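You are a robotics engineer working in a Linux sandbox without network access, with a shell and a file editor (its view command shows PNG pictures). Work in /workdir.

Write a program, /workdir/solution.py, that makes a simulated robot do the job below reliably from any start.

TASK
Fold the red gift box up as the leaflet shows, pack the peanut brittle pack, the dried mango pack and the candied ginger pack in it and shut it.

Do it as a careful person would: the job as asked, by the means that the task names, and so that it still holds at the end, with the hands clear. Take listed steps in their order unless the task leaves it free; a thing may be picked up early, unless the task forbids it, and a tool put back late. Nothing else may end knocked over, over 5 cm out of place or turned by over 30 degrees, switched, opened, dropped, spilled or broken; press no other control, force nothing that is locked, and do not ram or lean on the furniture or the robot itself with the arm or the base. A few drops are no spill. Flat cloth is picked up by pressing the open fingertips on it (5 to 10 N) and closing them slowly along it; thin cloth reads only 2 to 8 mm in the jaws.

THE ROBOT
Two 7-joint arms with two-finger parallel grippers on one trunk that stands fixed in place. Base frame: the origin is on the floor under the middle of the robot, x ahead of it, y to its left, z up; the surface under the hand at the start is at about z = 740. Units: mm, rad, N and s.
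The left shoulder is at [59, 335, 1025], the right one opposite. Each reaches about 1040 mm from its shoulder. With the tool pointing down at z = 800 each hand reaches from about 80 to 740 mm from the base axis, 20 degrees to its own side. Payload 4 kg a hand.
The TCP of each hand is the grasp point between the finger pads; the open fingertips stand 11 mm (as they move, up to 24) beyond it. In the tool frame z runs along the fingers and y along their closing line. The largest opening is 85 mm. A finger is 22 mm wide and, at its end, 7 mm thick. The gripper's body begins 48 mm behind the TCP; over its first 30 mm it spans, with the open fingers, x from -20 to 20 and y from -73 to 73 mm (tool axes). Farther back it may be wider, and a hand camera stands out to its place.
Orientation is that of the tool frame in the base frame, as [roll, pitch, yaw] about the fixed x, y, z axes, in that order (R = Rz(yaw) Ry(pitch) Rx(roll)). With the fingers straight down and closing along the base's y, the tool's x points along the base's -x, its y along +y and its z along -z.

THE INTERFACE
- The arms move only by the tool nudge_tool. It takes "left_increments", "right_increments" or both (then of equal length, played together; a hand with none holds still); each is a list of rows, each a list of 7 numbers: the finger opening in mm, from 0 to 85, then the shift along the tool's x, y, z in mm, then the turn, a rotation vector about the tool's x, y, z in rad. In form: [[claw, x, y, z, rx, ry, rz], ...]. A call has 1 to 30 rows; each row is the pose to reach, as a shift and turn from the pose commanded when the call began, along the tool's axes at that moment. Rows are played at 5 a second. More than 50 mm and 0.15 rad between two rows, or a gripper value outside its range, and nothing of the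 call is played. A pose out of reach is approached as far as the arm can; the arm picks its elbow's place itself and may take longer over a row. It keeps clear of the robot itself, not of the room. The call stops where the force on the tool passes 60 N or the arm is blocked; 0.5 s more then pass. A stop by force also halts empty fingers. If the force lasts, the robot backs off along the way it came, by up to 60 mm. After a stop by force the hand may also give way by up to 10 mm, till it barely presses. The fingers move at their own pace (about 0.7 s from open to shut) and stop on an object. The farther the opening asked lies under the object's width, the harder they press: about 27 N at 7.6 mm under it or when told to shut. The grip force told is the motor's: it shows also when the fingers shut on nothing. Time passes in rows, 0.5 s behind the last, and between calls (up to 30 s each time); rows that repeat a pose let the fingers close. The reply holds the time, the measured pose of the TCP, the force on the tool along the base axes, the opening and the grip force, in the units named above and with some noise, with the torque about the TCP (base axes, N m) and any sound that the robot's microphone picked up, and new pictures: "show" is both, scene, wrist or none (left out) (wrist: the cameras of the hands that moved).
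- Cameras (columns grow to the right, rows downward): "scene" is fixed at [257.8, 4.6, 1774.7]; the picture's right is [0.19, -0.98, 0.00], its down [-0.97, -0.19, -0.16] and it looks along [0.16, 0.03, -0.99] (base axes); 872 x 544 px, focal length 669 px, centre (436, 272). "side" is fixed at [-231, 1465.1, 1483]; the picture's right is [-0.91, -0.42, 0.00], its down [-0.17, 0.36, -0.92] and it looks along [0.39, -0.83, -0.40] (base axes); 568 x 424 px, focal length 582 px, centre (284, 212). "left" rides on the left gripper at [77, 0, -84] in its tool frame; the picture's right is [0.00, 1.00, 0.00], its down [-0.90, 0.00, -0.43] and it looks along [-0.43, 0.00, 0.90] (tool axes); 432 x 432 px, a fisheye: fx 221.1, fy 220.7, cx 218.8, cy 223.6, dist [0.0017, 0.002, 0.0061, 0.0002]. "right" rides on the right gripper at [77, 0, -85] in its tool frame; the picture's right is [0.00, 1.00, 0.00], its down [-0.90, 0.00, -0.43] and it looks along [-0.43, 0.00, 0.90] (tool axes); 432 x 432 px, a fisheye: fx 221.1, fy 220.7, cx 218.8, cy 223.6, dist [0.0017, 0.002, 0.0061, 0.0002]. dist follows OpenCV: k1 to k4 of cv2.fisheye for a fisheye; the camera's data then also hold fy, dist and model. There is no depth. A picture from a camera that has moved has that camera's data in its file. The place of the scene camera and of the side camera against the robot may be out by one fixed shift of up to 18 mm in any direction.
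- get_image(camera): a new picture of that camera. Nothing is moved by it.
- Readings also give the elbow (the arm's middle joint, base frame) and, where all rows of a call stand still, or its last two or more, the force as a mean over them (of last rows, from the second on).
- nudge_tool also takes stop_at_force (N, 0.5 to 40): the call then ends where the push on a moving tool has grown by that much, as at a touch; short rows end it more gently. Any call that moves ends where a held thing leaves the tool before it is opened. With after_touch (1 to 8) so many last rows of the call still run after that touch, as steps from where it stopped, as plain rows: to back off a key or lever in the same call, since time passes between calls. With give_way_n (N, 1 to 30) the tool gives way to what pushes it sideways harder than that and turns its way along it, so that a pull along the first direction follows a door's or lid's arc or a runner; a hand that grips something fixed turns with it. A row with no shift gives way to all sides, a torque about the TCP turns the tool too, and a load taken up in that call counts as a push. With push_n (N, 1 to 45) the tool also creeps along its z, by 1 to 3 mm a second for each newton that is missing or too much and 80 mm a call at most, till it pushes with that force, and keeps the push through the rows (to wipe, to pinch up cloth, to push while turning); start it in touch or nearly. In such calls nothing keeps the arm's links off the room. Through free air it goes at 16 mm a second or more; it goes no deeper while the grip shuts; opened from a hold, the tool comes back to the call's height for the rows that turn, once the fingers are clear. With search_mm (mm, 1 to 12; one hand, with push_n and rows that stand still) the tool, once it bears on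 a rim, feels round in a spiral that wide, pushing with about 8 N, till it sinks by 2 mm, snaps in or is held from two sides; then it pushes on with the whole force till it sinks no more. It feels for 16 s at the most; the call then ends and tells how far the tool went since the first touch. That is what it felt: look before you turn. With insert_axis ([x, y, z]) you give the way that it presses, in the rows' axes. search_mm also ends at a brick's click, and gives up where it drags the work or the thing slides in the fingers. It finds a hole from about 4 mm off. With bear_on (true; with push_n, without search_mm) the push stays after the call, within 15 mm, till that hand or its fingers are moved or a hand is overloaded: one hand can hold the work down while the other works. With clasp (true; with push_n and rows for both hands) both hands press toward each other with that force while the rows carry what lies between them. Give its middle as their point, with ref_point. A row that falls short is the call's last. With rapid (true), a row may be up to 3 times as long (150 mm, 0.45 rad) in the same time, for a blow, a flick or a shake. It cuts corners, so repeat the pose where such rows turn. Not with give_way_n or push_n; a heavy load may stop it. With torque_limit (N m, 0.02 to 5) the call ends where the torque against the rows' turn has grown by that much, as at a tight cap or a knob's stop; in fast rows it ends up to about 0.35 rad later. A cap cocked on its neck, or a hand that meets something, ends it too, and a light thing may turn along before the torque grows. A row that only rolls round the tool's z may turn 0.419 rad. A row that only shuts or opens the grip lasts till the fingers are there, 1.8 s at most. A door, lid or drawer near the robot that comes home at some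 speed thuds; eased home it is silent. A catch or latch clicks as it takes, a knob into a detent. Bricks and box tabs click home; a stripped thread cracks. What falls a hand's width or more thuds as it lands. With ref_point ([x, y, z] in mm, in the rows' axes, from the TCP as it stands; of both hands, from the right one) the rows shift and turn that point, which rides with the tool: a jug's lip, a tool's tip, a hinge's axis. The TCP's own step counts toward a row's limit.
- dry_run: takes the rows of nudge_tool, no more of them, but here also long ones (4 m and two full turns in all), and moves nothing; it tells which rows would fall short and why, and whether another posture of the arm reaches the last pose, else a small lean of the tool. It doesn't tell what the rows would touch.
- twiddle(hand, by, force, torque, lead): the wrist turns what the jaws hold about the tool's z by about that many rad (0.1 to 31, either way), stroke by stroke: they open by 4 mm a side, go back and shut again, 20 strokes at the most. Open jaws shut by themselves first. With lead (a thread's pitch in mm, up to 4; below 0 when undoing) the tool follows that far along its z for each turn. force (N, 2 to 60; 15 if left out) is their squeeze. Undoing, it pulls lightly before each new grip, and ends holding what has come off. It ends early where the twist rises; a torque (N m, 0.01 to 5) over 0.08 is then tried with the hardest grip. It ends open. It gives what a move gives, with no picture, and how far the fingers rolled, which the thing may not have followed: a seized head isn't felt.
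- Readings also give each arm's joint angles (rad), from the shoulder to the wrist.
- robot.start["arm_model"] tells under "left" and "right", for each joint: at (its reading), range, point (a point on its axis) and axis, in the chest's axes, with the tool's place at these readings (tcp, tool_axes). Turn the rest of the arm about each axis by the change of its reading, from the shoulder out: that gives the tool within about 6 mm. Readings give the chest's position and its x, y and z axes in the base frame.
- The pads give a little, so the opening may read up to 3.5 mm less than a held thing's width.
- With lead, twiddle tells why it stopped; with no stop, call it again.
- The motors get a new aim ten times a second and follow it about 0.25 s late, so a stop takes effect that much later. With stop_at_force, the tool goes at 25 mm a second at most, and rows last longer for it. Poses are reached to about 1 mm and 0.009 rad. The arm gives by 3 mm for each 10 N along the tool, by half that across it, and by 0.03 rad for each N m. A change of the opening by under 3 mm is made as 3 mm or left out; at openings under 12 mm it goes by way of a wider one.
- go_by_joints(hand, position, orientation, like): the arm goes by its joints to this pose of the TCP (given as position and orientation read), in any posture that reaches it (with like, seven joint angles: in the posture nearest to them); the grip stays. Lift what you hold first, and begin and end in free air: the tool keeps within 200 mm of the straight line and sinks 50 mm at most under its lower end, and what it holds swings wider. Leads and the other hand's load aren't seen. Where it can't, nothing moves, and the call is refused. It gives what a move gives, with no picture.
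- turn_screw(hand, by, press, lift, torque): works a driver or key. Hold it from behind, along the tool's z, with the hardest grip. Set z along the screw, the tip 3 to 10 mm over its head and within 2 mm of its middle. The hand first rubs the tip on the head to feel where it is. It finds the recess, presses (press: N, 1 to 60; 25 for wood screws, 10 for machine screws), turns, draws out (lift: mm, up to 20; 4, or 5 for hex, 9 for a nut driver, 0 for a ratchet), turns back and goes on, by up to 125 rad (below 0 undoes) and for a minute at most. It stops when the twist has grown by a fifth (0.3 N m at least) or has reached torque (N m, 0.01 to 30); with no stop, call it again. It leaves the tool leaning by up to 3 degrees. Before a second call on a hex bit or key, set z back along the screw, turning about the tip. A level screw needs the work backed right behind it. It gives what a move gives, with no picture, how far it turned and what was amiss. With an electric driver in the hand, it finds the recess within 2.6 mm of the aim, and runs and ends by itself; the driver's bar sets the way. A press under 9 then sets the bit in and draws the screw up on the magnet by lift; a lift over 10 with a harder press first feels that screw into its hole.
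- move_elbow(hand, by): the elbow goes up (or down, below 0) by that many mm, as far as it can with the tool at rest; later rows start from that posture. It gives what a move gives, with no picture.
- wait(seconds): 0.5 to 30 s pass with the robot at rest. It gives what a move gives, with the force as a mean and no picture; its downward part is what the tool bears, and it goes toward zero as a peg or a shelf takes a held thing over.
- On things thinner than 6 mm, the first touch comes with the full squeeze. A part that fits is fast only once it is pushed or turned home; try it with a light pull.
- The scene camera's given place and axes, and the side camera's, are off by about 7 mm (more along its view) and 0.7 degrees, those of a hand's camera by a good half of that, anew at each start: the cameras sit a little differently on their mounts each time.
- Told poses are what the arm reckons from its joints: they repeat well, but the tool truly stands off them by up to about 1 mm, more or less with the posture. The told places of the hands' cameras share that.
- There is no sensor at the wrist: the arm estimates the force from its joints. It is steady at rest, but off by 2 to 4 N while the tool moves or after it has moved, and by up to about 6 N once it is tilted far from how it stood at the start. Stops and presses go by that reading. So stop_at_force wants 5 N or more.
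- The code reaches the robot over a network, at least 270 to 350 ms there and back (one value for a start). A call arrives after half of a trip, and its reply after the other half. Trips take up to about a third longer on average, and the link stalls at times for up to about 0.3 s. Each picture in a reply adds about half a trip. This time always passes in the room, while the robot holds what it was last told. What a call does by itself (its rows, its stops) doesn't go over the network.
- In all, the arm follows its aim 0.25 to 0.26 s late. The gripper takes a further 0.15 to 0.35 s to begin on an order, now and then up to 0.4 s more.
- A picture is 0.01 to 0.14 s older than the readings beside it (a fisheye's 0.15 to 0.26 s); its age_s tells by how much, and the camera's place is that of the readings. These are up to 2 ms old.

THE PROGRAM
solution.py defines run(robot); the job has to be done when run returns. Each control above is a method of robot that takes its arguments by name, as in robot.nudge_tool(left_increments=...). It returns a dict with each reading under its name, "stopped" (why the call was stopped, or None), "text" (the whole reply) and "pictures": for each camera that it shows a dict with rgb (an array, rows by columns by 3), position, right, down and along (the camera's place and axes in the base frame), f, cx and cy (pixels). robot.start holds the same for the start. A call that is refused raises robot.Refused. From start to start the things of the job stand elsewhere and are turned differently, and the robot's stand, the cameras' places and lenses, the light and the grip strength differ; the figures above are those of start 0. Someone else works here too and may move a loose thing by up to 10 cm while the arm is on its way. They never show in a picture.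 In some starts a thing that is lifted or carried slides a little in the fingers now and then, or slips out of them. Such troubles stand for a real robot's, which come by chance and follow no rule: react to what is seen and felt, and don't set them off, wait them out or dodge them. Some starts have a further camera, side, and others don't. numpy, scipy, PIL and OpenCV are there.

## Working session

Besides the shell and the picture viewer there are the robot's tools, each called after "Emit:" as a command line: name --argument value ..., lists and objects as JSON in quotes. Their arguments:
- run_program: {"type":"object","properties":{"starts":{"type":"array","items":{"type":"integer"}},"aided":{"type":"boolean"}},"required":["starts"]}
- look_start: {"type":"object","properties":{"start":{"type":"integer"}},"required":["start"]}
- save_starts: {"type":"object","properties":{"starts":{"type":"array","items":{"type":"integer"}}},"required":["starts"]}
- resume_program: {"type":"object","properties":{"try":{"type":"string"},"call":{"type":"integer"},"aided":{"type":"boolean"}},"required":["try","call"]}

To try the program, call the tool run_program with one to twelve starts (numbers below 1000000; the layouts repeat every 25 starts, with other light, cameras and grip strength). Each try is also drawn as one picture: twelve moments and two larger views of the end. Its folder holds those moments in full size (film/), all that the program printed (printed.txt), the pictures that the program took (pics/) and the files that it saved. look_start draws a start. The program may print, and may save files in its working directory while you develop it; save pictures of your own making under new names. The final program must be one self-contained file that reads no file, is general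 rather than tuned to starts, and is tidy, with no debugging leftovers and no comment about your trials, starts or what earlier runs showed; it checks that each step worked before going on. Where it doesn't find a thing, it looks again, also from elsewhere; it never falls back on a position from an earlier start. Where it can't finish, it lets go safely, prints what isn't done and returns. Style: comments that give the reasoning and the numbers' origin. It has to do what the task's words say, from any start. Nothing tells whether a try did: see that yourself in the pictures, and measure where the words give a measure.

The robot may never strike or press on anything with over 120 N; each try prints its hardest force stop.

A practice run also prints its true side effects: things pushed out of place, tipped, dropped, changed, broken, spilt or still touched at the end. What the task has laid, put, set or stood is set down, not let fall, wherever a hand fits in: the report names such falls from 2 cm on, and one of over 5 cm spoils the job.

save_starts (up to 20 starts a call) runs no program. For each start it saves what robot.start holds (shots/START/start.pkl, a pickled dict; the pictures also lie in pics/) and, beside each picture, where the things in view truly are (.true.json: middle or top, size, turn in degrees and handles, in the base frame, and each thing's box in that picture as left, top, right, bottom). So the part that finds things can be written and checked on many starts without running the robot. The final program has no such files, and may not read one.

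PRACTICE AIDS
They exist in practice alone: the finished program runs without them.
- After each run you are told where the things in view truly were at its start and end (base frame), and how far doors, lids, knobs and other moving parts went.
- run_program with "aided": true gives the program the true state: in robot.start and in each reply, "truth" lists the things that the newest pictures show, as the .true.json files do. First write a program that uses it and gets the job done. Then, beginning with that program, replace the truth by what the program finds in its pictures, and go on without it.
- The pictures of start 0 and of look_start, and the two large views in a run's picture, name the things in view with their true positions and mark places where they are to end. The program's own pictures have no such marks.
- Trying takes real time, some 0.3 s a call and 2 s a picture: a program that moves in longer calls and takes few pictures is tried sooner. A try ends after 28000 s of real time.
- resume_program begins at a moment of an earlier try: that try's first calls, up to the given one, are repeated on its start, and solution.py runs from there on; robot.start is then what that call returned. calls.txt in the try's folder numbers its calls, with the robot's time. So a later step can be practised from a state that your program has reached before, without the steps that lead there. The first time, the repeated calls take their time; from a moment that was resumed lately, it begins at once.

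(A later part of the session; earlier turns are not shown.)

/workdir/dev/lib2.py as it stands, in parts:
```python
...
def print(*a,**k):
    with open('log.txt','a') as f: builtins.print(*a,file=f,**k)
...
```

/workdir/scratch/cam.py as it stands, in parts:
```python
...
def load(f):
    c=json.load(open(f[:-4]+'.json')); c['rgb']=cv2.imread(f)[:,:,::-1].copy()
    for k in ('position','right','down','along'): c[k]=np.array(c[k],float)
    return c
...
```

```bash
cd /workdir; ls; ls dev scratch; cat dev/lib2.py
```

```text
__pycache__
dev
pics
runs
scratch
shots
solution.py
start0
dev:
e1.py
e2.py
e3.py
e4.py
e5.py
e6.py
e7.py
lib0.py
lib1.py
lib2.py
steps1.py
steps2.py

scratch:
a.png
cam.py
last.sh
lay.py
m.png
mont.py
import numpy as np, cv2, json, pickle, time, os, re, builtins
from scipy.spatial.transform import Rotation as Rot
np.set_printoptions(precision=1, suppress=True, linewidth=160)
def print(*a,**k):
    with open('log.txt','a') as f: builtins.print(*a,file=f,**k)
def startno():
    m=re.search(r'start(\d+)',os.getcwd())
    return int(m.group(1)) if m else 0
HANDS=('left','right'); UP=np.array([0,0,1.])
def sin(a): return np.sin(np.radians(a))
def cos(a): return np.cos(np.radians(a))
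def turn(axis,deg): return Rot.from_rotvec(np.array(axis,float)*np.radians(deg)).as_matrix()
def attitude(heading,lean):
    c,s=cos(heading),sin(heading)
    return turn([-lean[1],lean[0],0],1)@np.array([[c,s,0],[s,-c,0],[0,0,-1]])
SHORT={'left':'F','right':'N','side':'s','front':'f','back':'b','ear':'e','wall':'w','lid':'L','wing':'wg','flap':'fl','top':'t','inner':'i'}
class Rig:
    """pose vector: x y z heading leanx leany opening"""
    def __init__(s,robot):
        s.robot=robot; s.r=robot.start; s.n=0; s.truth={}; s.fresh={}
        s.cmd={h:s.meas(h,n*np.sign(s.r[h+'_joint angles'][6])) for h,n in (('left',-180),('right',180))}
        s.note(s.r)
    def note(s,r):
        if r.get('pictures'): s.fresh={}
        for t in r.get('truth',[]) or []:
            n=t['name'].replace('red gift box ',''); s.truth[n]=t; s.fresh[n]=t
    def meas(s,h,near=None):
        R=Rot.from_euler('xyz',s.r[h+'_orientation']).as_matrix(); up=-R[:,2]
        lean=up[:2]/max(np.hypot(*up[:2]),1e-9)*np.degrees(np.arccos(np.clip(up[2],-1,1)))
        x=turn([-lean[1],lean[0],0],-1)@R[:,0]; hd=np.degrees(np.arctan2(x[1],x[0]))
        near=s.cmd[h][3] if near is None else near
        return np.array([*s.r[h+'_position'],near+(hd-near+180)%360-180,*lean,np.clip(s.r[h+'_opening'],0,85)])
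    def force(s,h): return np.array(s.r[h+'_contact_force'],float)
    def path(s,h,way,step,spin):
        a=s.cmd[h]; out=[]
        for b in way:
            ang=abs(b[3]-a[3])+np.hypot(*(b[4:6]-a[4:6]))
            n=max(1,int(np.ceil(max(np.linalg.norm(b[:3]-a[:3])/step,ang/spin)-1e-6)))
            out+=[np.r_[(a+(b-a)*k/n)[:6],b[6]] for k in range(1,n+1)]; a=b
        return out
    def rows(s,h,P):
        a=s.cmd[h]; R=attitude(a[3],a[4:6])
        return [[float(b[6]),*map(float,R.T@(b[:3]-a[:3])),*map(float,Rot.from_matrix(R.T@attitude(b[3],b[4:6])).as_rotvec())] for b in P]
    def go(s,step=45,spin=8,show=None,left=None,right=None,**kw):
        paths={h:s.path(h,w,step,spin) for h,w in (('left',left),('right',right)) if w}
        n=max(len(p) for p in paths.values())
        paths={h:p+[p[-1]]*(n-len(p)) for h,p in paths.items()}
        i=0
        while i<n:
            j=min(n,i+30)
            while any(abs(P[j-1][3]-s.cmd[h][3])>160 for h,P in paths.items()): j-=1
            args={h+'_increments':s.rows(h,P[i:j]) for h,P in paths.items()}
            if show and j>=n: args['show']=show
            s.r=s.robot.nudge_tool(**args,**kw); s.n+=1; s.note(s.r)
            extra=[l for l in s.r['text'].split('\n') if not l.startswith(('clock','left_','right_','chest','left joints','right joints','stopped','stops so far','truth'))]
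            if extra: print('  TEXT',s.n,' | '.join(extra)[:200])
            for h,P in paths.items():
                s.cmd[h]=P[j-1].copy()
                if s.r['stopped'] or h+' hand out of reach' in s.r['text']:
                    s.cmd[h][:6]=s.meas(h)[:6]
                    if not s.r['stopped']: print('   joints',h,np.round(s.r[h+'_joint angles'],2).tolist()); s.r['stopped']='out of reach'
            if s.r['stopped']:
                print('  STOP',s.n,s.r['stopped'][:75])
                m=re.search(r'row (\d+).*held thing left',s.r['stopped'])
                if m and i+int(m.group(1))<n:
                    i+=int(m.group(1)); paths={h:P[:i]+s.path(h,P[i:i+1],step,spin)[-1:]+P[i+1:] for h,P in paths.items()}; continue
                break
            i=j
        return s.r
    def home(s,h,p):
        o=Rot.from_matrix(attitude(p[3],p[4:6])).as_euler('xyz')
        s.r=s.robot.go_by_joints(hand=h,position=[float(v) for v in p[:3]],orientation=[float(v) for v in o],like=[0,0.4,0,1.5,0,1.3,0]); s.n+=1
        s.cmd[h]=np.r_[p[:6],s.cmd[h][6]]; print('home',h,s.r['clock'],s.meas(h),s.joints(h))
    def joints(s,h): return np.round(s.r[h+'_joint angles'],1).tolist()
    def move(s,h,way,**kw): return s.go(**{h:way},**kw)
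    def pic(s,cam):
        r=s.robot.get_image(camera=cam); s.note(r); s.n+=1; return r['pictures'][cam]
    def angles(s):
        s.said=getattr(s,'said',{}); out=[]
        for k,t in sorted(s.fresh.items()):
            if 'now' in t and abs(t['now']-s.said.get(k,0))>1.2:
                s.said[k]=t['now']; out.append(''.join(SHORT.get(w,w) for w in k.split())+'=%.0f'%t['now'])
        return ' '.join(out)
def reach(opening): return np.interp(opening,[0,20,45,65,85],[24,23.5,21,17,11])
class Box:
    def __init__(s,g): s.g=g; s.update()
    def update(s):
        T=s.g.fresh; b=s.g.truth['red gift box']; s.yaw=(b['yaw']+360)%360-180; s.o=np.array([*b['centre'][:2],740.])
        pts=[((0,0),b['centre'][:2])]
        for n,p in (('left side',(91.5,0)),('right side',(-91.5,0)),('front wall',(0,74.1)),('back wall',(0,-74.1))):
            if n in T: pts.append((p,T[n]['pivot'][:2]))
        if 'lid' in T and abs(T.get('back wall',{}).get('now',9))<1: pts.append(((0,-122.2),T['lid']['pivot'][:2]))
        if len(pts)>=4:
            A=np.array([p[0] for p in pts],float); Bq=np.array([p[1] for p in pts],float); a=A-A.mean(0); q=Bq-Bq.mean(0)
            s.yaw=np.degrees(np.arctan2((a[:,0]*q[:,1]-a[:,1]*q[:,0]).sum(),(a*q).sum()))
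            s.o[:2]=Bq.mean(0)-turn(UP,s.yaw)[:2,:2]@A.mean(0)
        s.R=turn(UP,s.yaw)
    def at(s,p,heading,lean=(0,0),opening=0,toward=None,thick=0):
        """pose that puts the fingertips' middle at p; with toward, the tip of the jaw on that side (its pad, or thick behind it)"""
        off=np.array([0,0,reach(opening)])
        if toward is not None: off[1]=np.sign(attitude(heading,lean)[:2,1]@np.array(toward[:2],float))*(opening/2+thick)
        lean=s.R[:2,:2]@np.array(lean,float); R=attitude(heading+s.yaw,lean)
        return np.r_[s.o+s.R@np.array(p,float)-R@off,heading+s.yaw,lean,opening]
    def err(s,h): return s.R.T@(s.g.meas(h)[:3]-s.g.cmd[h][:3])
    def F(s,h): return s.R.T@s.g.force(h)
    def look(s,tag,h,cams=None):
        fresh={}
        for c in cams or [h]: s.g.pic(c); fresh.update(s.g.fresh)
        s.g.fresh=fresh; b=s.g.truth['red gift box']
        print('%s c%d'%(tag,s.g.n),'e%d,%d,%d'%tuple(s.err(h).round()),'F%d,%d,%d'%tuple(s.F(h).round()),'w%.0f'%s.g.meas(h)[6],'b%d,%d,%d'%(*(s.R.T@(np.array(b['centre'])-s.o)).round()[:2],round((b['yaw']-s.yaw+360)%360-180)),'tilt%d'%b['tilt'] if b['tilt'] else '',s.g.angles())
def stages(robot,steps,resume=None):
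    g=Rig(robot); B=Box(g) if not resume else Box.__new__(Box); B.g=g
    names=[f.__name__ for f in steps]; k=0
    if resume:
        d=pickle.load(open('/workdir/runs/%s/ck_%s.pkl'%resume,'rb')); g.cmd=d['cmd']; g.n=d['n']; g.truth=d['truth']; B.o,B.yaw,B.R=d['box']; k=names.index(resume[1])
        if d.get('free'): g.free=d['free']
    for f in steps[k:]:
        pickle.dump(dict(free=getattr(g,'free',None),cmd=g.cmd,n=g.n,truth=g.truth,box=(B.o,B.yaw,B.R)),open('ck_%s.pkl'%f.__name__,'wb'))
        print('==',f.__name__,'after call',g.n,'t%.0f'%g.r['clock']); f(g,B)
    pickle.dump(dict(free=getattr(g,'free',None),cmd=g.cmd,n=g.n,truth=g.truth,box=(B.o,B.yaw,B.R)),open('ck_end.pkl','wb'))
    print('== end after call',g.n,'t%.0f'%g.r['clock'])
```

```bash
cd /workdir; cat dev/steps2.py; cat dev/e4.py; cat scratch/last.sh; cat scratch/cam.py
```

```text
TIP=6.5; K=1.6
def ready(g,B):
    g.home('left',np.array([450,300,1000,0,0,0,85.])); g.home('right',np.array([450,-200,1000,0,0,0,85.]))
def hold_at(B,h,x,y,z,lean=28):
    sg=1 if h=='left' else -1
    return B.at((x,y,z+7*sin(lean)),0,(0,sg*lean))
def hold_way(B,h,x,y,z=3,lean=28):
    sg=1 if h=='left' else -1
    return [hold_at(B,h,x,y+sg*20,120,lean),hold_at(B,h,x,y,75,lean),hold_at(B,h,x,y,z+7,lean)]
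def press(g,B,h,push=(0,0),depth=22):
    free=g.cmd[h].copy(); F0=B.F(h); p=free.copy(); p[2]-=7+depth; p[:2]+=B.R[:2,1]*(1 if h=='left' else -1)*0.25*depth
    g.move(h,[p,p]); F=B.F(h)-F0
    p[:2]+=B.R[:2,:2]@(F[:2]-0.5*np.array(push))/K
    g.move(h,[p,p]); print('   hold',F,B.F(h)-F0,B.err(h)); g.free=getattr(g,'free',{}); g.free[h]=free
def let_go(g,B,h,away=40,z=880):
    sg=1 if h=='left' else -1
    a=g.free[h].copy(); b=a.copy(); b[2]=z-30
    c=b.copy(); c[2]=z; c[:2]+=B.R[:2,1]*sg*away
    return [a,b,c]
def panel(B,hinge,out,heading,lean=0):
    hinge=np.array([*hinge,0.]); out=np.array([*out,0.])
    return lambda u,z:B.at(hinge+out*u+UP*z,heading,out[:2]*lean,0,-out,TIP)
def pad_panel(B,hinge,out,heading,op=36,lean=8):
    hinge=np.array([*hinge,0.]); out=np.array([*out,0.])
    return lambda u,z:B.at(hinge+out*u+UP*(z+7*sin(lean)),heading,out[:2]*lean,op,out)
def lift_edge(g,B,h,T,length,pre=7,first=55):
    out=T(1,0)[:3]-T(0,0)[:3]; u=length-pre-1
    g.move(h,[T(length+8,6),T(length+8,-0.5),T(length+8,-0.5),T(length-3,-1.5),T(u,-2),T(u,-2)],step=12)
    for k in range(3):
        give=(g.meas(h)[:3]-g.cmd[h][:3])@out; print('   give %.1f edge %.1f'%(give,u+give-length),B.err(h),B.F(h))
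        if give>pre-1: break
        u-=pre-give+1; g.move(h,[T(u,-2)]*2)
    d=u+give-length; r=length-give
    g.move(h,[T(d+r*cos(a),-2+r*sin(a)) for a in np.linspace(0,first,12)[1:]],step=12); print('   lifted',B.err(h),B.F(h))
    g.move(h,[T(d+(length+4)*cos(first*0.7),length*sin(first*0.75)),T(d+length+8,length*sin(first*0.5)),T(d+length+8,4)],step=14)
    return d
def fold_edge(g,B,h,P,length,top,tag,dwell=5,push=0,lean=0):
    T=pad_panel(B,*P); g.move(h,[T(length+8,70),T(length+8,15)])
    d=lift_edge(g,B,h,T,length); B.look(tag+' lift',h)
    r=length-9; T=panel(B,*P,lean)
    arc=lambda a,r,dz=0:T(r*cos(a),dz+r*sin(a))
    face=lambda a:T(r*cos(a)+1.5*sin(a),1.5+r*sin(a)-1.5*cos(a))
    edge=lambda a,dz=0:T(length*cos(a)-5+dz*0.2,1.5+length*sin(a)-1.5*cos(a)-dz)
    if push: over=[face(a) for a in (100,110,120)]+[(face(130)+edge(130))/2,edge(138),edge(min(top,149))]; last=[edge(top),edge(top,push),edge(top,push)]
    else: over=[face(a) for a in np.linspace(100,top,7)]; last=over[-1:]
    z0=3+13*sin(lean)
    g.move(h,[T(length+10,32)]*4+[T(length+8,z0),T(length-2,z0)]+[arc(a,r+d) for a,d in ((15,2),(25,1),(35,0),(45,0),(55,0),(65,0),(77,0),(90,0))]+over+last,step=14)
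    B.look(tag+' top',h)
    if dwell: g.r=g.robot.wait(seconds=dwell); g.n+=1
    g.move(h,over[::-1]+[face(a) for a in (96,93,90,87,84,81,78,74,70)]+[T(26,r),T(28,75)],step=14)
    B.look(tag+' rest',h)
def drag(g,B):
    goal=np.array([526,110.]); yaw=0
    P={'left':(0,100),'right':(0,-200)}
    g.go(**{h:[B.at((*P[h],100),0),B.at((*P[h],10),0)] for h in HANDS})
    g.go(**{h:[B.at((*P[h],-1),0)]*2 for h in HANDS}); print(B.F('left'),B.F('right'))
    o0,y0=B.o.copy(),B.yaw; way={h:[] for h in HANDS}
    for t in np.linspace(0,1,6)[1:]:
        B.o[:2]=o0[:2]+(goal-o0[:2])*t; B.yaw=y0+(yaw-y0)*t; B.R=turn(UP,B.yaw)
        for h in HANDS: way[h].append(B.at((*P[h],-1),0))
    g.go(**way); print(B.F('left'),B.err('left'),B.F('right'),B.err('right'))
    g.go(**{h:[B.at((*P[h],8),0),B.at((*P[h],120),0)] for h in HANDS}); B.look('dragged','left',['scene']); B.update()
def far_side(g,B):
    g.go(left=[B.at((140,25,120),90,opening=36)],right=hold_way(B,'right',-20,-30)); press(g,B,'right',(-10,0))
    fold_edge(g,B,'left',((91.5,25),(1,0),90),48.2,160,'far',5,8)
def near_side(g,B):
    if not hasattr(g,'free'): g.free={'right':hold_at(B,'right',-20,-30,10)}
    g.go(right=let_go(g,B,'right',60),left=[B.at((60,60,120),0,(0,28))]*2+hold_way(B,'left',20,30))
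    g.go(right=[B.at((-140,-25,120),-90,opening=36)]); press(g,B,'left',(10,0))
    B.look('hold','left',['scene']); B.update()
    fold_edge(g,B,'right',((-91.5,-25),(-1,0),-90),48.2,160,'near',5,8)
def fold_ear(g,B,h,sx,sy,top,r=44,z=12):
    lean=(-sx*6,sy*12); hd=90*sy
    def ear(a):
        n=np.array([sx*cos(a),sy*sin(a),0]); d=np.array([-sx*sin(a),sy*cos(a),0])
        return B.at(np.array([sx*92.5,sy*70.8,z])+d*r+n*(1.5+9*abs(cos(a))+11*abs(sin(a))),hd,lean)
    out=lambda z:ear(-62)+[0,0,z-12,0,0,0,0]
    g.move(h,[out(90),out(z)])
    g.move(h,[ear(a) for a in np.linspace(-62,top,16)]+[ear(top)],step=25); B.look('ear top',h)
    up=ear(35); up[2]+=75
    g.move(h,[ear(a) for a in np.linspace(top,35,8)]+[up],step=30); B.look('ear rest',h)
def back_ears(g,B):
    for sx in (-1,1): fold_ear(g,B,'right',sx,-1,150)
def front_ears(g,B):
    g.go(left=let_go(g,B,'left',70),right=[B.at((40,-110,120),0,(0,-28))]*2+hold_way(B,'right',0,-48))
    g.go(left=[B.at((135,114,100),90,(-6,12))]); press(g,B,'right',(0,-8))
    B.look('hold','right',['scene']); B.update()
    for sx in (1,-1): fold_ear(g,B,'left',sx,1,150)
def chain(alpha,phi,r,skin=1.5):
    """point (y,z) on the inner wall's outer face, r from its crease"""
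    d=lambda a:np.array([cos(a),sin(a)])
    return np.array([74.1,1.5])+48.1*d(alpha)+7*d(alpha+phi/2)+r*d(alpha+phi)+skin*d(alpha+phi-90)
def front_lift(g,B):
    h='left'; T=pad_panel(B,(0,125.5),(0,1),0)
    g.move(h,[T(58,80),T(58,20)]); B.look('front',h,['scene']); B.update(); T=pad_panel(B,(0,125.5),(0,1),0)
    lift_edge(g,B,h,T,50,7,65); B.look('rest',h)
def front_curl(g,B):
    h='left'
    T=lambda y,z,lean=0:B.at((0,y,z),0,(0,lean),0,(0,-1),TIP)
    edge=lambda a,p:T(*(chain(a,p,46.3)-[0,15]))
    g.move(h,[T(188,40)]*4+[T(186,2),T(176,2),T(168,3),T(166,15)]+[edge(a,p) for a,p in ((14,27),(20,31),(28,36),(36,41),(44,46))],step=14); B.look('curl',h,[h,'right'])
    g.move(h,[T(*chain(a,p,33)) for a,p in ((52,48),(60,50),(70,52),(78,55))],step=14); B.look('up',h,[h,'right'])
    g.move(h,[T(*chain(a,p,33)) for a,p in ((70,50),(58,42),(46,32),(36,22))]+[T(160,65)],step=14); B.look('rest',h,[h,'right'])
def front_over(g,B):
    h='left'
    def U(a,p,r=38,w=None):
        th=a+p; lean=np.clip(180-th,0,55); C=chain(a,p,r)
        if th<125: C=C+7*np.array([cos(lean),-sin(lean)])
        if w is None: w=50 if th<=180 else 77-C[0]
        return B.at((35,*C),0,(0,lean),w,(0,-1))
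    first=U(40,22); a=first.copy(); a[:3]+=B.R@[0,25,25]; b=first.copy(); b[:3]+=B.R@[0,12,-5]
    cams=[h,'right']
    g.move(h,[a,b]+[U(a,p) for a,p in ((45,25),(55,28),(65,31),(75,34),(85,37))],step=14); B.look('122',h,cams)
    g.move(h,[U(a,p) for a,p in ((88,44),(89,52),(89,60))],step=14); B.look('149',h,cams)
    g.move(h,[U(a,p) for a,p in ((89,70),(89,80),(89,90))],step=14); B.look('179',h,cams)
    g.move(h,[U(a,p) for a,p in ((89,100),(89,110),(89,120),(89,120))],step=14); B.look('209',h,cams)
    g.move(h,[U(90,p) for p in (128,128,136,136,144,144,144)],step=14); B.look('234',h,cams)
def front_click(g,B):
    h='left'; cams=[h,'right']
    P=lambda z,w:B.at((35,76.5,z),0,(0,0),w,(0,1))
    C=lambda z,w:B.at((35,70.6,z),0,(0,0),w)
    g.move(h,[P(20,27)]*3+[P(19,22)]*3+[P(19,17)]*3+[P(20,13)]*3); B.look('w13',h,cams)
    R=lambda y,z:B.at((-62,y,z),-90,(-8,-30))
    g.move('right',let_go(g,B,'right',0,850)[:2]+[R(-10,100),R(76,80),R(76,64)])
    for z in (50,42):
        g.move('right',[R(76,z)]*2,step=5); B.look('down','right',cams)
    g.move(h,[C(20,4)]*6); B.look('w4',h,cams)
    g.move('right',[R(76,34)]*2,step=5); B.look('down','right',cams)
    g.move(h,[C(20,13)]*6); B.look('w13',h,cams)
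    g.move(h,[C(20,4)]*6); B.look('w4',h,cams)
    g.move('right',[R(76,64),R(70,85),R(-30,120)])
    g.move(h,[C(20,20)]*4); B.look('open',h,cams)
def flap(g,B):
    g.go(right=[B.at((0,-300,130),0)],left=[B.at((0,30,130),0,(0,28))]*2+hold_way(B,'left',0,-148))
    g.go(right=[B.at((0,-300,120),0,opening=36)]); press(g,B,'left',(0,8))
    B.look('hold','left',['scene']); B.update()
    fold_edge(g,B,'right',((0,-260.1),(0,-1),0),39,180,'flap',5,0,15)
def wings(g,B):
    for sx in (-1,1):
        g.go(left=let_go(g,B,'left',10)+hold_way(B,'left',-sx*50,-190),right=[B.at((sx*135,-250,130),-90,opening=36)]); press(g,B,'left',(-sx*10,0))
        B.look('hold','left',['scene']); B.update()
        fold_edge(g,B,'right',((sx*87,-192),(sx,0),-90),40,170,'wing',2)
        g.move('right',[B.at((sx*135,-290,130),-90)])
def lid_point(a,c,r,skin=1.5):
    d=lambda a:np.array([-cos(a),sin(a)])
    return np.array([-74.1,1.5])+48.1*d(a)+r*d(a+c)+skin*d(a+c-90)
def lid_lift(g,B):
    h='right'; cams=[h,'left']
    g.go(left=let_go(g,B,'left',30)+hold_way(B,'left',0,-25,3,16),right=[B.at((0,-290,130),0,opening=36)]); press(g,B,'left',(0,0),16)
    B.look('hold','left',['scene']); B.update()
    def G(a,c,w=0,up=14,lean=-10,pull=0):
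        p=lid_point(a,c,137.9+pull,0)+up*np.array([sin(lean),cos(lean)])
        return B.at((0,*p),0,(0,lean),w)
    g.move(h,[G(0,0,30,70,10),G(0,0,30,14,10)]+[G(0,0,0,14,10)]*4); B.look('pinch',h,cams)
    g.move(h,[G(a,0,pull=2) for a in np.linspace(0,45,8)],step=25); B.look('45',h,cams)
    g.move(h,[G(a,0,pull=1) for a in np.linspace(45,96,8)],step=25); B.look('96',h,cams)
    g.r=g.robot.wait(seconds=5); g.n+=1
    g.move(h,[G(a,0) for a in np.linspace(92,16,12)],step=25); B.look('16',h,cams)
    g.move(h,[G(16,0,w) for w in (8,8,15,15,30,30,60,60)]+[G(16,0,60,80)]); B.look('lid rest',h,cams)
def flap_again(g,B):
    h='right'; g.go(left=let_go(g,B,'left',30)+hold_way(B,'left',0,-148),right=[B.at((0,-320,130),0)]); press(g,B,'left',(0,0)); B.look('flat',h,[h,'left'])
    T=panel(B,(0,-260.1),(0,-1),0,15); r=30
    face=lambda a:T(r*cos(a)+1.5*sin(a),1.5+r*sin(a)-1.5*cos(a))
    over=[face(a) for a in np.linspace(30,146,12)]
    g.move(h,[T(55,50),T(50,8),T(34,10)]+over+over[-1:],step=14); g.r=g.robot.wait(seconds=5); g.n+=1
    g.move(h,over[:2:-1]+[T(30,75)],step=14); B.look('flap rest',h)
    a=let_go(g,B,'left',30); g.move('left',a,step=12); B.look('lid rest',h,[h,'left'])
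def lid_over(g,B):
    h='right'; cams=[h,'left']
    g.go(left=hold_way(B,'left',0,68,49),right=[B.at((0,-295,130),0,(0,-25)),B.at((0,-290,70),0,(0,-45))]); press(g,B,'left',(0,0),8)
    Q=lambda y,z,lean=45:B.at((0,y,z),0,(0,-lean),0,(0,1),TIP)
    T=lambda a,c,r=120,lean=45:Q(*lid_point(a,c,r),lean)
    g.move(h,[Q(-272,10.5),Q(-243,10.5),T(6,4),T(16,8),T(28,12),T(42,14,115),T(60,14,105)],step=20); B.look('79',h,cams)
    g.move(h,[T(76,16,90),T(87,22,75)]+[T(89,c,c+30,45-c/5) for c in (35,48,58)],step=20); B.look('lid58',h,cams)
def lid_tuck(g,B):
    h='right'; cams=[h,'left']
    Q=lambda y,z,lean=45:B.at((0,y,z),0,(0,-lean),0,(0,1),TIP)
    T=lambda a,c,r=120,lean=45:Q(*lid_point(a,c,r),lean)
    F=lambda y,z:B.at((0,y,z),0,(0,25),0,(0,-1),TIP)
    g.move('left',[g.free['left'],F(90,62)])
    g.move(h,[T(89,68,95,30)],step=14); B.look('lid68',h,cams)
    g.move('left',[F(61,68),F(60,66)],step=10); B.look('tuck','left',cams)
    g.go(right=[T(89,74,95,30),T(89,78,95,30)],left=[F(61,60),F(63,58)],step=8); B.look('lid78',h,cams)
    g.move('left',[F(90,62),F(100,100)])
    g.move(h,[T(90,84,100,30),T(90,90,110,25),T(90,94,110,25)],step=8); B.look('shut',h,cams)
    g.move(h,[T(90,102,110,25)]*2,step=8); B.look('hard',h,cams)
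    g.move(h,[T(90,c,110,25) for c in (92,88,84,80,75,70,60,45,30)],step=14); B.look('released',h,cams)
def run(robot):
    stages(robot,[flap_again,lid_over,lid_tuck],('029_start3','flap_again'))
#!/bin/bash
n=$(ls /workdir/runs | tail -1 | cut -d_ -f1); for d in /workdir/runs/${n}_*; do echo "# $d"; cat $d/log.txt; done
import numpy as np, cv2, json
def load(f):
    c=json.load(open(f[:-4]+'.json')); c['rgb']=cv2.imread(f)[:,:,::-1].copy()
    for k in ('position','right','down','along'): c[k]=np.array(c[k],float)
    return c
def project(c,P):
    d=np.asarray(P,float)-c['position']
    x,y,z=d@c['right'],d@c['down'],d@c['along']
    if c.get('model')=='fisheye':
        r=np.hypot(x,y)+1e-9; t=np.arctan2(r,z); k=c['dist']
        td=t*(1+k[0]*t**2+k[1]*t**4+k[2]*t**6+k[3]*t**8)
        return np.stack([c['cx']+c['f']*td*x/r,c['cy']+c['fy']*td*y/r],-1)
    return np.stack([c['cx']+c['f']*x/z,c['cy']+c['f']*y/z],-1)
def rect(c,o,ex,ey,us,vs):
    U,V=np.meshgrid(us,vs); P=o+U[...,None]*ex+V[...,None]*ey
    uv=project(c,P).astype(np.float32)
    return cv2.remap(c['rgb'],uv[...,0],uv[...,1],cv2.INTER_CUBIC)
```

View /workdir/start0/pics/000_scene.png

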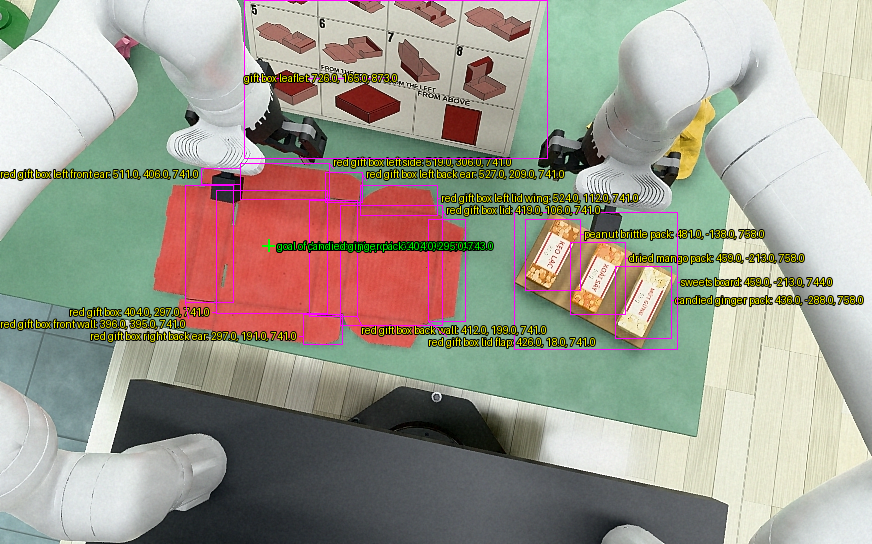

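```bash
cd /workdir; ls runs | tail -5; ls runs/030_start3 runs/030_start3/pics | head -70; cat runs/030_start3/log.txt; ls shots/3 shots/3/pics; cat scratch/mont.py; cat scratch/lay.py
```

```text
026_start3
027_start3
028_start3
029_start3
030_start3
runs/030_start3:
calls.txt
ck_end.pkl
ck_flap_again.pkl
ck_lid_over.pkl
ck_lid_tuck.pkl
film
film.png
log.txt
pics
printed.txt
solution.py

runs/030_start3/pics:
229_left.json
229_left.png
234_right.json
234_right.png
235_left.json
235_left.png
239_right.json
239_right.png
242_right.json
242_right.png
243_left.json
243_left.png
248_right.json
248_right.png
249_left.json
249_left.png
251_right.json
251_right.png
252_left.json
252_left.png
255_right.json
255_right.png
256_left.json
256_left.png
258_right.json
258_right.png
260_left.json
260_left.png
262_right.json
262_right.png
263_left.json
263_left.png
266_right.json
266_right.png
267_left.json
267_left.png
269_right.json
269_right.png
270_left.json
270_left.png
272_right.json
272_right.png
273_left.json
273_left.png
== flap_again after call 182 t367
   hold [-6.4 -0.7 31.1] [-2.5 -1.2 30.3] [ 4.6 -4.1 18.7]
flat c187 e0,0,0 F1,-1,1 w0 b-1,-7,0 tilt25 bw=20 iw=99 Fbe=79 FLwg=95 Fs=89 L=4 Lfl=26 Nbe=79 NLwg=96 Ns=89 wt=80
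flap rest c191 e1,0,0 F2,-2,1 w0 b-1,-7,0 tilt25 Lfl=72
lid rest c194 e0,0,-1 F2,-2,1 w0 b-1,0,0  
== lid_over after call 194 t393
   hold [-3.2 -0.2 16.4] [-1.4 -0.7 16.3] [ 1.7 -0.9  8. ]
79 c200 e0,1,-1 F2,-3,0 w0 b-1,1,0 tilt4 bw=26 fw=90 Fbe=81 Ffe=90 L=53
lid58 c203 e-1,1,0 F3,-2,3 w0 b1,5,1  bw=90 Fbe=90 L=54 Lfl=82 Nbe=90
== lid_tuck after call 203 t408
lid68 c207 e1,0,0 F2,-2,3 w0 b0,14,1  L=62 Lfl=72
tuck c210 e0,3,-1 F-2,6,-5 w0 b2,16,1  L=59 Lfl=116
lid78 c213 e2,0,5 F2,-6,11 w0 b2,16,1  L=71 Lfl=131
shut c217 e1,1,7 F-1,-6,14 w0 b2,32,1  L=92 Lfl=88
hard c220 e1,3,22 F-6,-9,34 w0 b3,33,1  
released c223 e0,0,0 F2,-2,0 w0 b2,32,1  bw=87 L=90 Lfl=89
== end after call 223 t428
shots/3:
pics
start.pkl

shots/3/pics:
000_left.json
000_left.png
000_left.true.json
000_right.json
000_right.png
000_right.true.json
000_scene.json
000_scene.png
000_scene.true.json
000_side.json
000_side.png
000_side.true.json
import sys, cv2, numpy as np
def mont(files, out, cols=3, scale=1.0, labels=None):
    ims=[cv2.imread(f) for f in files]
    h=max(i.shape[0] for i in ims); w=max(i.shape[1] for i in ims)
    rows=(len(ims)+cols-1)//cols
    M=np.zeros((rows*h,cols*w,3),np.uint8)
    for k,i in enumerate(ims):
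        r,c=divmod(k,cols); M[r*h:r*h+i.shape[0],c*w:c*w+i.shape[1]]=i
        cv2.putText(M,(labels[k] if labels else files[k][-28:]),(c*w+5,r*h+20),0,0.6,(0,255,255),2)
    if scale!=1: M=cv2.resize(M,None,fx=scale,fy=scale,interpolation=cv2.INTER_AREA if scale<1 else cv2.INTER_CUBIC)
    cv2.imwrite(out,M)
if __name__=='__main__':
    mont(sys.argv[4:],sys.argv[1],int(sys.argv[2]),float(sys.argv[3]))
import json,glob,numpy as np,pickle
for s in range(25):
    T={}
    for f in glob.glob(f'shots/{s}/pics/*.true.json'):
        for t in json.load(open(f))['things']: T[t['name']]=t
    b=T['red gift box']; bd=T.get('sweets board'); lf=T.get('gift box leaflet')
    def corners(t):
        a=np.radians(t['yaw']); R=np.array([[np.cos(a),-np.sin(a)],[np.sin(a),np.cos(a)]])
        return np.array(t['centre'][:2])+(np.array([[1,1],[1,-1],[-1,-1],[-1,1]])*np.array(t['size'][:2])/2)@R.T
    if lf is None: lf=dict(centre=[0,0],size=[0,0],yaw=0)
    if bd is None: bd=dict(centre=[0,0],size=[0,0],yaw=0)
    c=corners(bd); l=corners(lf); l=l[np.argsort(l[:,0])[:2]]; l=l[np.argsort(l[:,1])]
    k=c[c[:,1].argmax()]
    print(s,'box',b['centre'][:2],round((b['yaw']+360)%360-180),'board',bd['centre'][:2],round(bd['yaw']),'leftcorner',k.round(),'leaflet',l.round().tolist(),'side' if glob.glob(f'shots/{s}/pics/*side.png') else '')
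```

```bash
cd /workdir; python3 -c "
import json
T=json.load(open('shots/3/pics/000_scene.true.json'))
print(T.keys())
for t in T['things']: print(t)
"; cat shots/3/pics/000_left.json; python3 scratch/lay.py; cat runs/030_start3/printed.txt | head -30
```

```text
dict_keys(['time_s', 'things'])
{'name': 'red gift box', 'centre': [492.0, 104.0, 741.0], 'size': [183.0, 148.0, 3.0], 'yaw': 179.0, 'tilt': 0, 'foot_top_z': [740.0, 743.0], 'box': [343, 164, 467, 279]}
{'name': 'peanut brittle pack', 'centre': [470.0, -300.0, 758.0], 'size': [105.0, 42.0, 20.0], 'yaw': -119.0, 'tilt': 0, 'foot_top_z': [748.0, 768.0], 'box': [542, 340, 588, 407]}
{'name': 'red gift box inside', 'top': [492.0, 102.0, 743.0], 'size': [156.0, 111.0], 'yaw': 179.0}
{'name': 'dried mango pack', 'centre': [539.0, -338.0, 758.0], 'size': [105.0, 42.0, 20.0], 'yaw': -119.0, 'tilt': 0, 'foot_top_z': [748.0, 768.0], 'box': [583, 327, 630, 393]}
{'name': 'candied ginger pack', 'centre': [607.0, -376.0, 758.0], 'size': [105.0, 42.0, 20.0], 'yaw': -119.0, 'tilt': 0, 'foot_top_z': [748.0, 768.0], 'box': [624, 323, 673, 379]}
{'name': 'sweets board', 'centre': [539.0, -338.0, 744.0], 'size': [130.0, 220.0, 8.0], 'yaw': -119.0, 'tilt': 0, 'foot_top_z': [740.0, 748.0], 'box': [532, 317, 677, 416]}
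{'name': 'red gift box lid flap', 'centre': [486.0, -175.0, 741.0], 'handles': [[486.0, -188.0, 741.0]], 'moves': 'turns', 'axis': [-1.0, 0.02, 0.0], 'pivot': [486.0, -156.0, 741.0], 'now': 0.0, 'shut_open': [90.0, 0.0], 'box': [475, 282, 548, 356]}
{'name': 'red gift box left lid wing', 'centre': [593.0, -92.0, 741.0], 'handles': [[607.0, -104.0, 741.0]], 'moves': 'turns', 'axis': [-0.02, -1.0, 0.0], 'pivot': [575.0, -89.0, 741.0], 'now': 0.0, 'shut_open': [90.0, 0.0], 'box': [486, 230, 543, 277]}
{'name': 'red gift box lid', 'centre': [488.0, -87.0, 741.0], 'moves': 'turns', 'axis': [-1.0, 0.02, 0.0], 'pivot': [490.0, -18.0, 741.0], 'now': -0.0, 'shut_open': [90.0, 0.0], 'box': [418, 231, 538, 347]}
{'name': 'red gift box right side', 'centre': [377.0, 107.0, 741.0], 'moves': 'turns', 'axis': [0.02, 1.0, 0.0], 'pivot': [401.0, 106.0, 741.0], 'now': 0.0, 'shut_open': [90.0, 0.0], 'box': [325, 227, 396, 295]}
{'name': 'red gift box back wall', 'centre': [490.0, 6.0, 741.0], 'moves': 'turns', 'axis': [-1.0, 0.02, 0.0], 'pivot': [491.0, 30.0, 741.0], 'now': -0.0, 'shut_open': [90.0, 0.0], 'box': [398, 213, 485, 296]}
{'name': 'red gift box front wall', 'centre': [495.0, 202.0, 741.0], 'moves': 'turns', 'axis': [1.0, -0.02, 0.0], 'pivot': [494.0, 178.0, 741.0], 'now': -0.0, 'shut_open': [90.0, 0.0], 'box': [325, 160, 412, 226]}
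{'name': 'red gift box right back ear', 'centre': [375.0, 9.0, 741.0], 'handles': [[378.0, -11.0, 741.0]], 'moves': 'turns', 'axis': [-1.0, 0.02, 0.0], 'pivot': [375.0, 36.0, 741.0], 'now': 0.0, 'shut_open': [90.0, 0.0], 'box': [379, 278, 416, 311]}
{'name': 'red gift box right front ear', 'centre': [379.0, 207.0, 741.0], 'handles': [[384.0, 229.0, 741.0]], 'moves': 'turns', 'axis': [1.0, -0.02, 0.0], 'pivot': [378.0, 178.0, 741.0], 'now': -0.0, 'shut_open': [90.0, 0.0], 'box': [309, 208, 343, 243]}
{'name': 'red gift box wall top', 'centre': [495.0, 230.0, 741.0], 'moves': 'turns', 'axis': [1.0, -0.02, 0.0], 'pivot': [495.0, 226.0, 741.0], 'now': -0.0, 'shut_open': [90.0, 0.0], 'box': [325, 156, 383, 208]}
{'name': 'red gift box right lid wing', 'centre': [383.0, -88.0, 741.0], 'handles': [[369.0, -98.0, 741.0]], 'moves': 'turns', 'axis': [0.02, 1.0, 0.0], 'pivot': [401.0, -85.0, 741.0], 'now': 0.0, 'shut_open': [90.0, 0.0], 'box': [417, 297, 470, 354]}
{"position": [373.7, 103.9, 1158.6], "right": [0.0008, 1.0, 0.0], "down": [0.9028, -0.0008, 0.4299], "along": [0.43, -0.0003, -0.9028], "f": 221.1, "cx": 218.8, "cy": 223.6, "fy": 220.7, "dist": [0.0017, 0.002, 0.0061, 0.0002], "model": "fisheye", "age_s": 0.248}0 box [404.0, 297.0] 5 board [459.0, -213.0] 163 leftcorner [429. -89.] leaflet [[626.0, -43.0], [633.0, 377.0]] side
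1 box [509.0, 187.0] 21 board [0, 0] 0 leftcorner [0. 0.] leaflet [[0.0, 0.0], [0.0, 0.0]] side
2 box [337.0, 224.0] -176 board [363.0, -157.0] -113 leftcorner [287. -54.] leaflet [[514.0, 14.0], [651.0, 411.0]] side
3 box [492.0, 104.0] -1 board [539.0, -338.0] -119 leftcorner [ 474. -228.] leaflet [[0.0, 0.0], [0.0, 0.0]] side
4 box [354.0, 330.0] -179 board [329.0, -164.0] -50 leftcorner [371. -44.] leaflet [[507.0, -51.0], [630.0, 351.0]] side
5 box [461.0, 304.0] -1 board [508.0, -180.0] -159 leftcorner [529. -54.] leaflet [[694.0, -7.0], [614.0, 406.0]] side
6 box [449.0, 204.0] 13 board [416.0, -224.0] -103 leftcorner [ 323. -136.] leaflet [[0.0, 0.0], [0.0, 0.0]] side
7 box [465.0, 237.0] -16 board [0, 0] 0 leftcorner [0. 0.] leaflet [[0.0, 0.0], [0.0, 0.0]] side
8 box [399.0, 265.0] -18 board [398.0, -219.0] 17 leftcorner [428. -95.] leaflet [[565.0, -69.0], [601.0, 350.0]] side
9 box [393.0, 239.0] -17 board [444.0, -217.0] -176 leftcorner [ 501. -103.] leaflet [[532.0, -111.0], [598.0, 304.0]] side
10 box [408.0, 193.0] 4 board [436.0, -269.0] 39 leftcorner [ 417. -143.] leaflet [[584.0, -93.0], [643.0, 323.0]] side
11 box [508.0, 188.0] 20 board [443.0, -239.0] 151 leftcorner [ 439. -111.] leaflet [[0.0, 0.0], [0.0, 0.0]] side
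12 box [476.0, 207.0] -19 board [508.0, -257.0] 33 leftcorner [ 503. -129.] leaflet [[0.0, 0.0], [0.0, 0.0]] side
13 box [432.0, 92.0] -172 board [555.0, -404.0] -162 leftcorner [ 583. -279.] leaflet [[599.0, -180.0], [736.0, 217.0]] side
14 box [436.0, 214.0] -20 board [442.0, -201.0] -83 leftcorner [ 543. -123.] leaflet [[0.0, 0.0], [0.0, 0.0]] side
15 box [481.0, 146.0] 12 board [469.0, -330.0] -39 leftcorner [ 488. -204.] leaflet [[0.0, 0.0], [0.0, 0.0]] side
16 box [502.0, 254.0] 173 board [477.0, -202.0] -109 leftcorner [ 394. -105.] leaflet [[0.0, 0.0], [0.0, 0.0]] side
17 box [434.0, 312.0] -11 board [420.0, -138.0] 115 leftcorner [492. -33.] leaflet [[0.0, 0.0], [0.0, 0.0]] side
18 box [389.0, 187.0] 1 board [337.0, -305.0] -107 leftcorner [ 251. -211.] leaflet [[590.0, -127.0], [554.0, 292.0]] side
19 box [492.0, 180.0] 3 board [513.0, -275.0] 83 leftcorner [ 412. -197.] leaflet [[0.0, 0.0], [0.0, 0.0]] side
20 box [345.0, 207.0] -9 board [322.0, -219.0] 83 leftcorner [ 221. -141.] leaflet [[0.0, 0.0], [0.0, 0.0]] side
21 box [612.0, 246.0] -2 board [576.0, -259.0] -175 leftcorner [ 631. -144.] leaflet [[0.0, 0.0], [0.0, 0.0]] side
22 box [378.0, 314.0] 33 board [409.0, -161.0] 42 leftcorner [384. -36.] leaflet [[591.0, -58.0], [635.0, 360.0]] side
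23 box [348.0, 150.0] 16 board [0, 0] 0 leftcorner [0. 0.] leaflet [[555.0, -216.0], [649.0, 193.0]] side
24 box [452.0, 236.0] -16 board [413.0, -175.0] 74 leftcorner [325. -82.] leaflet [[618.0, -144.0], [625.0, 276.0]] side
```

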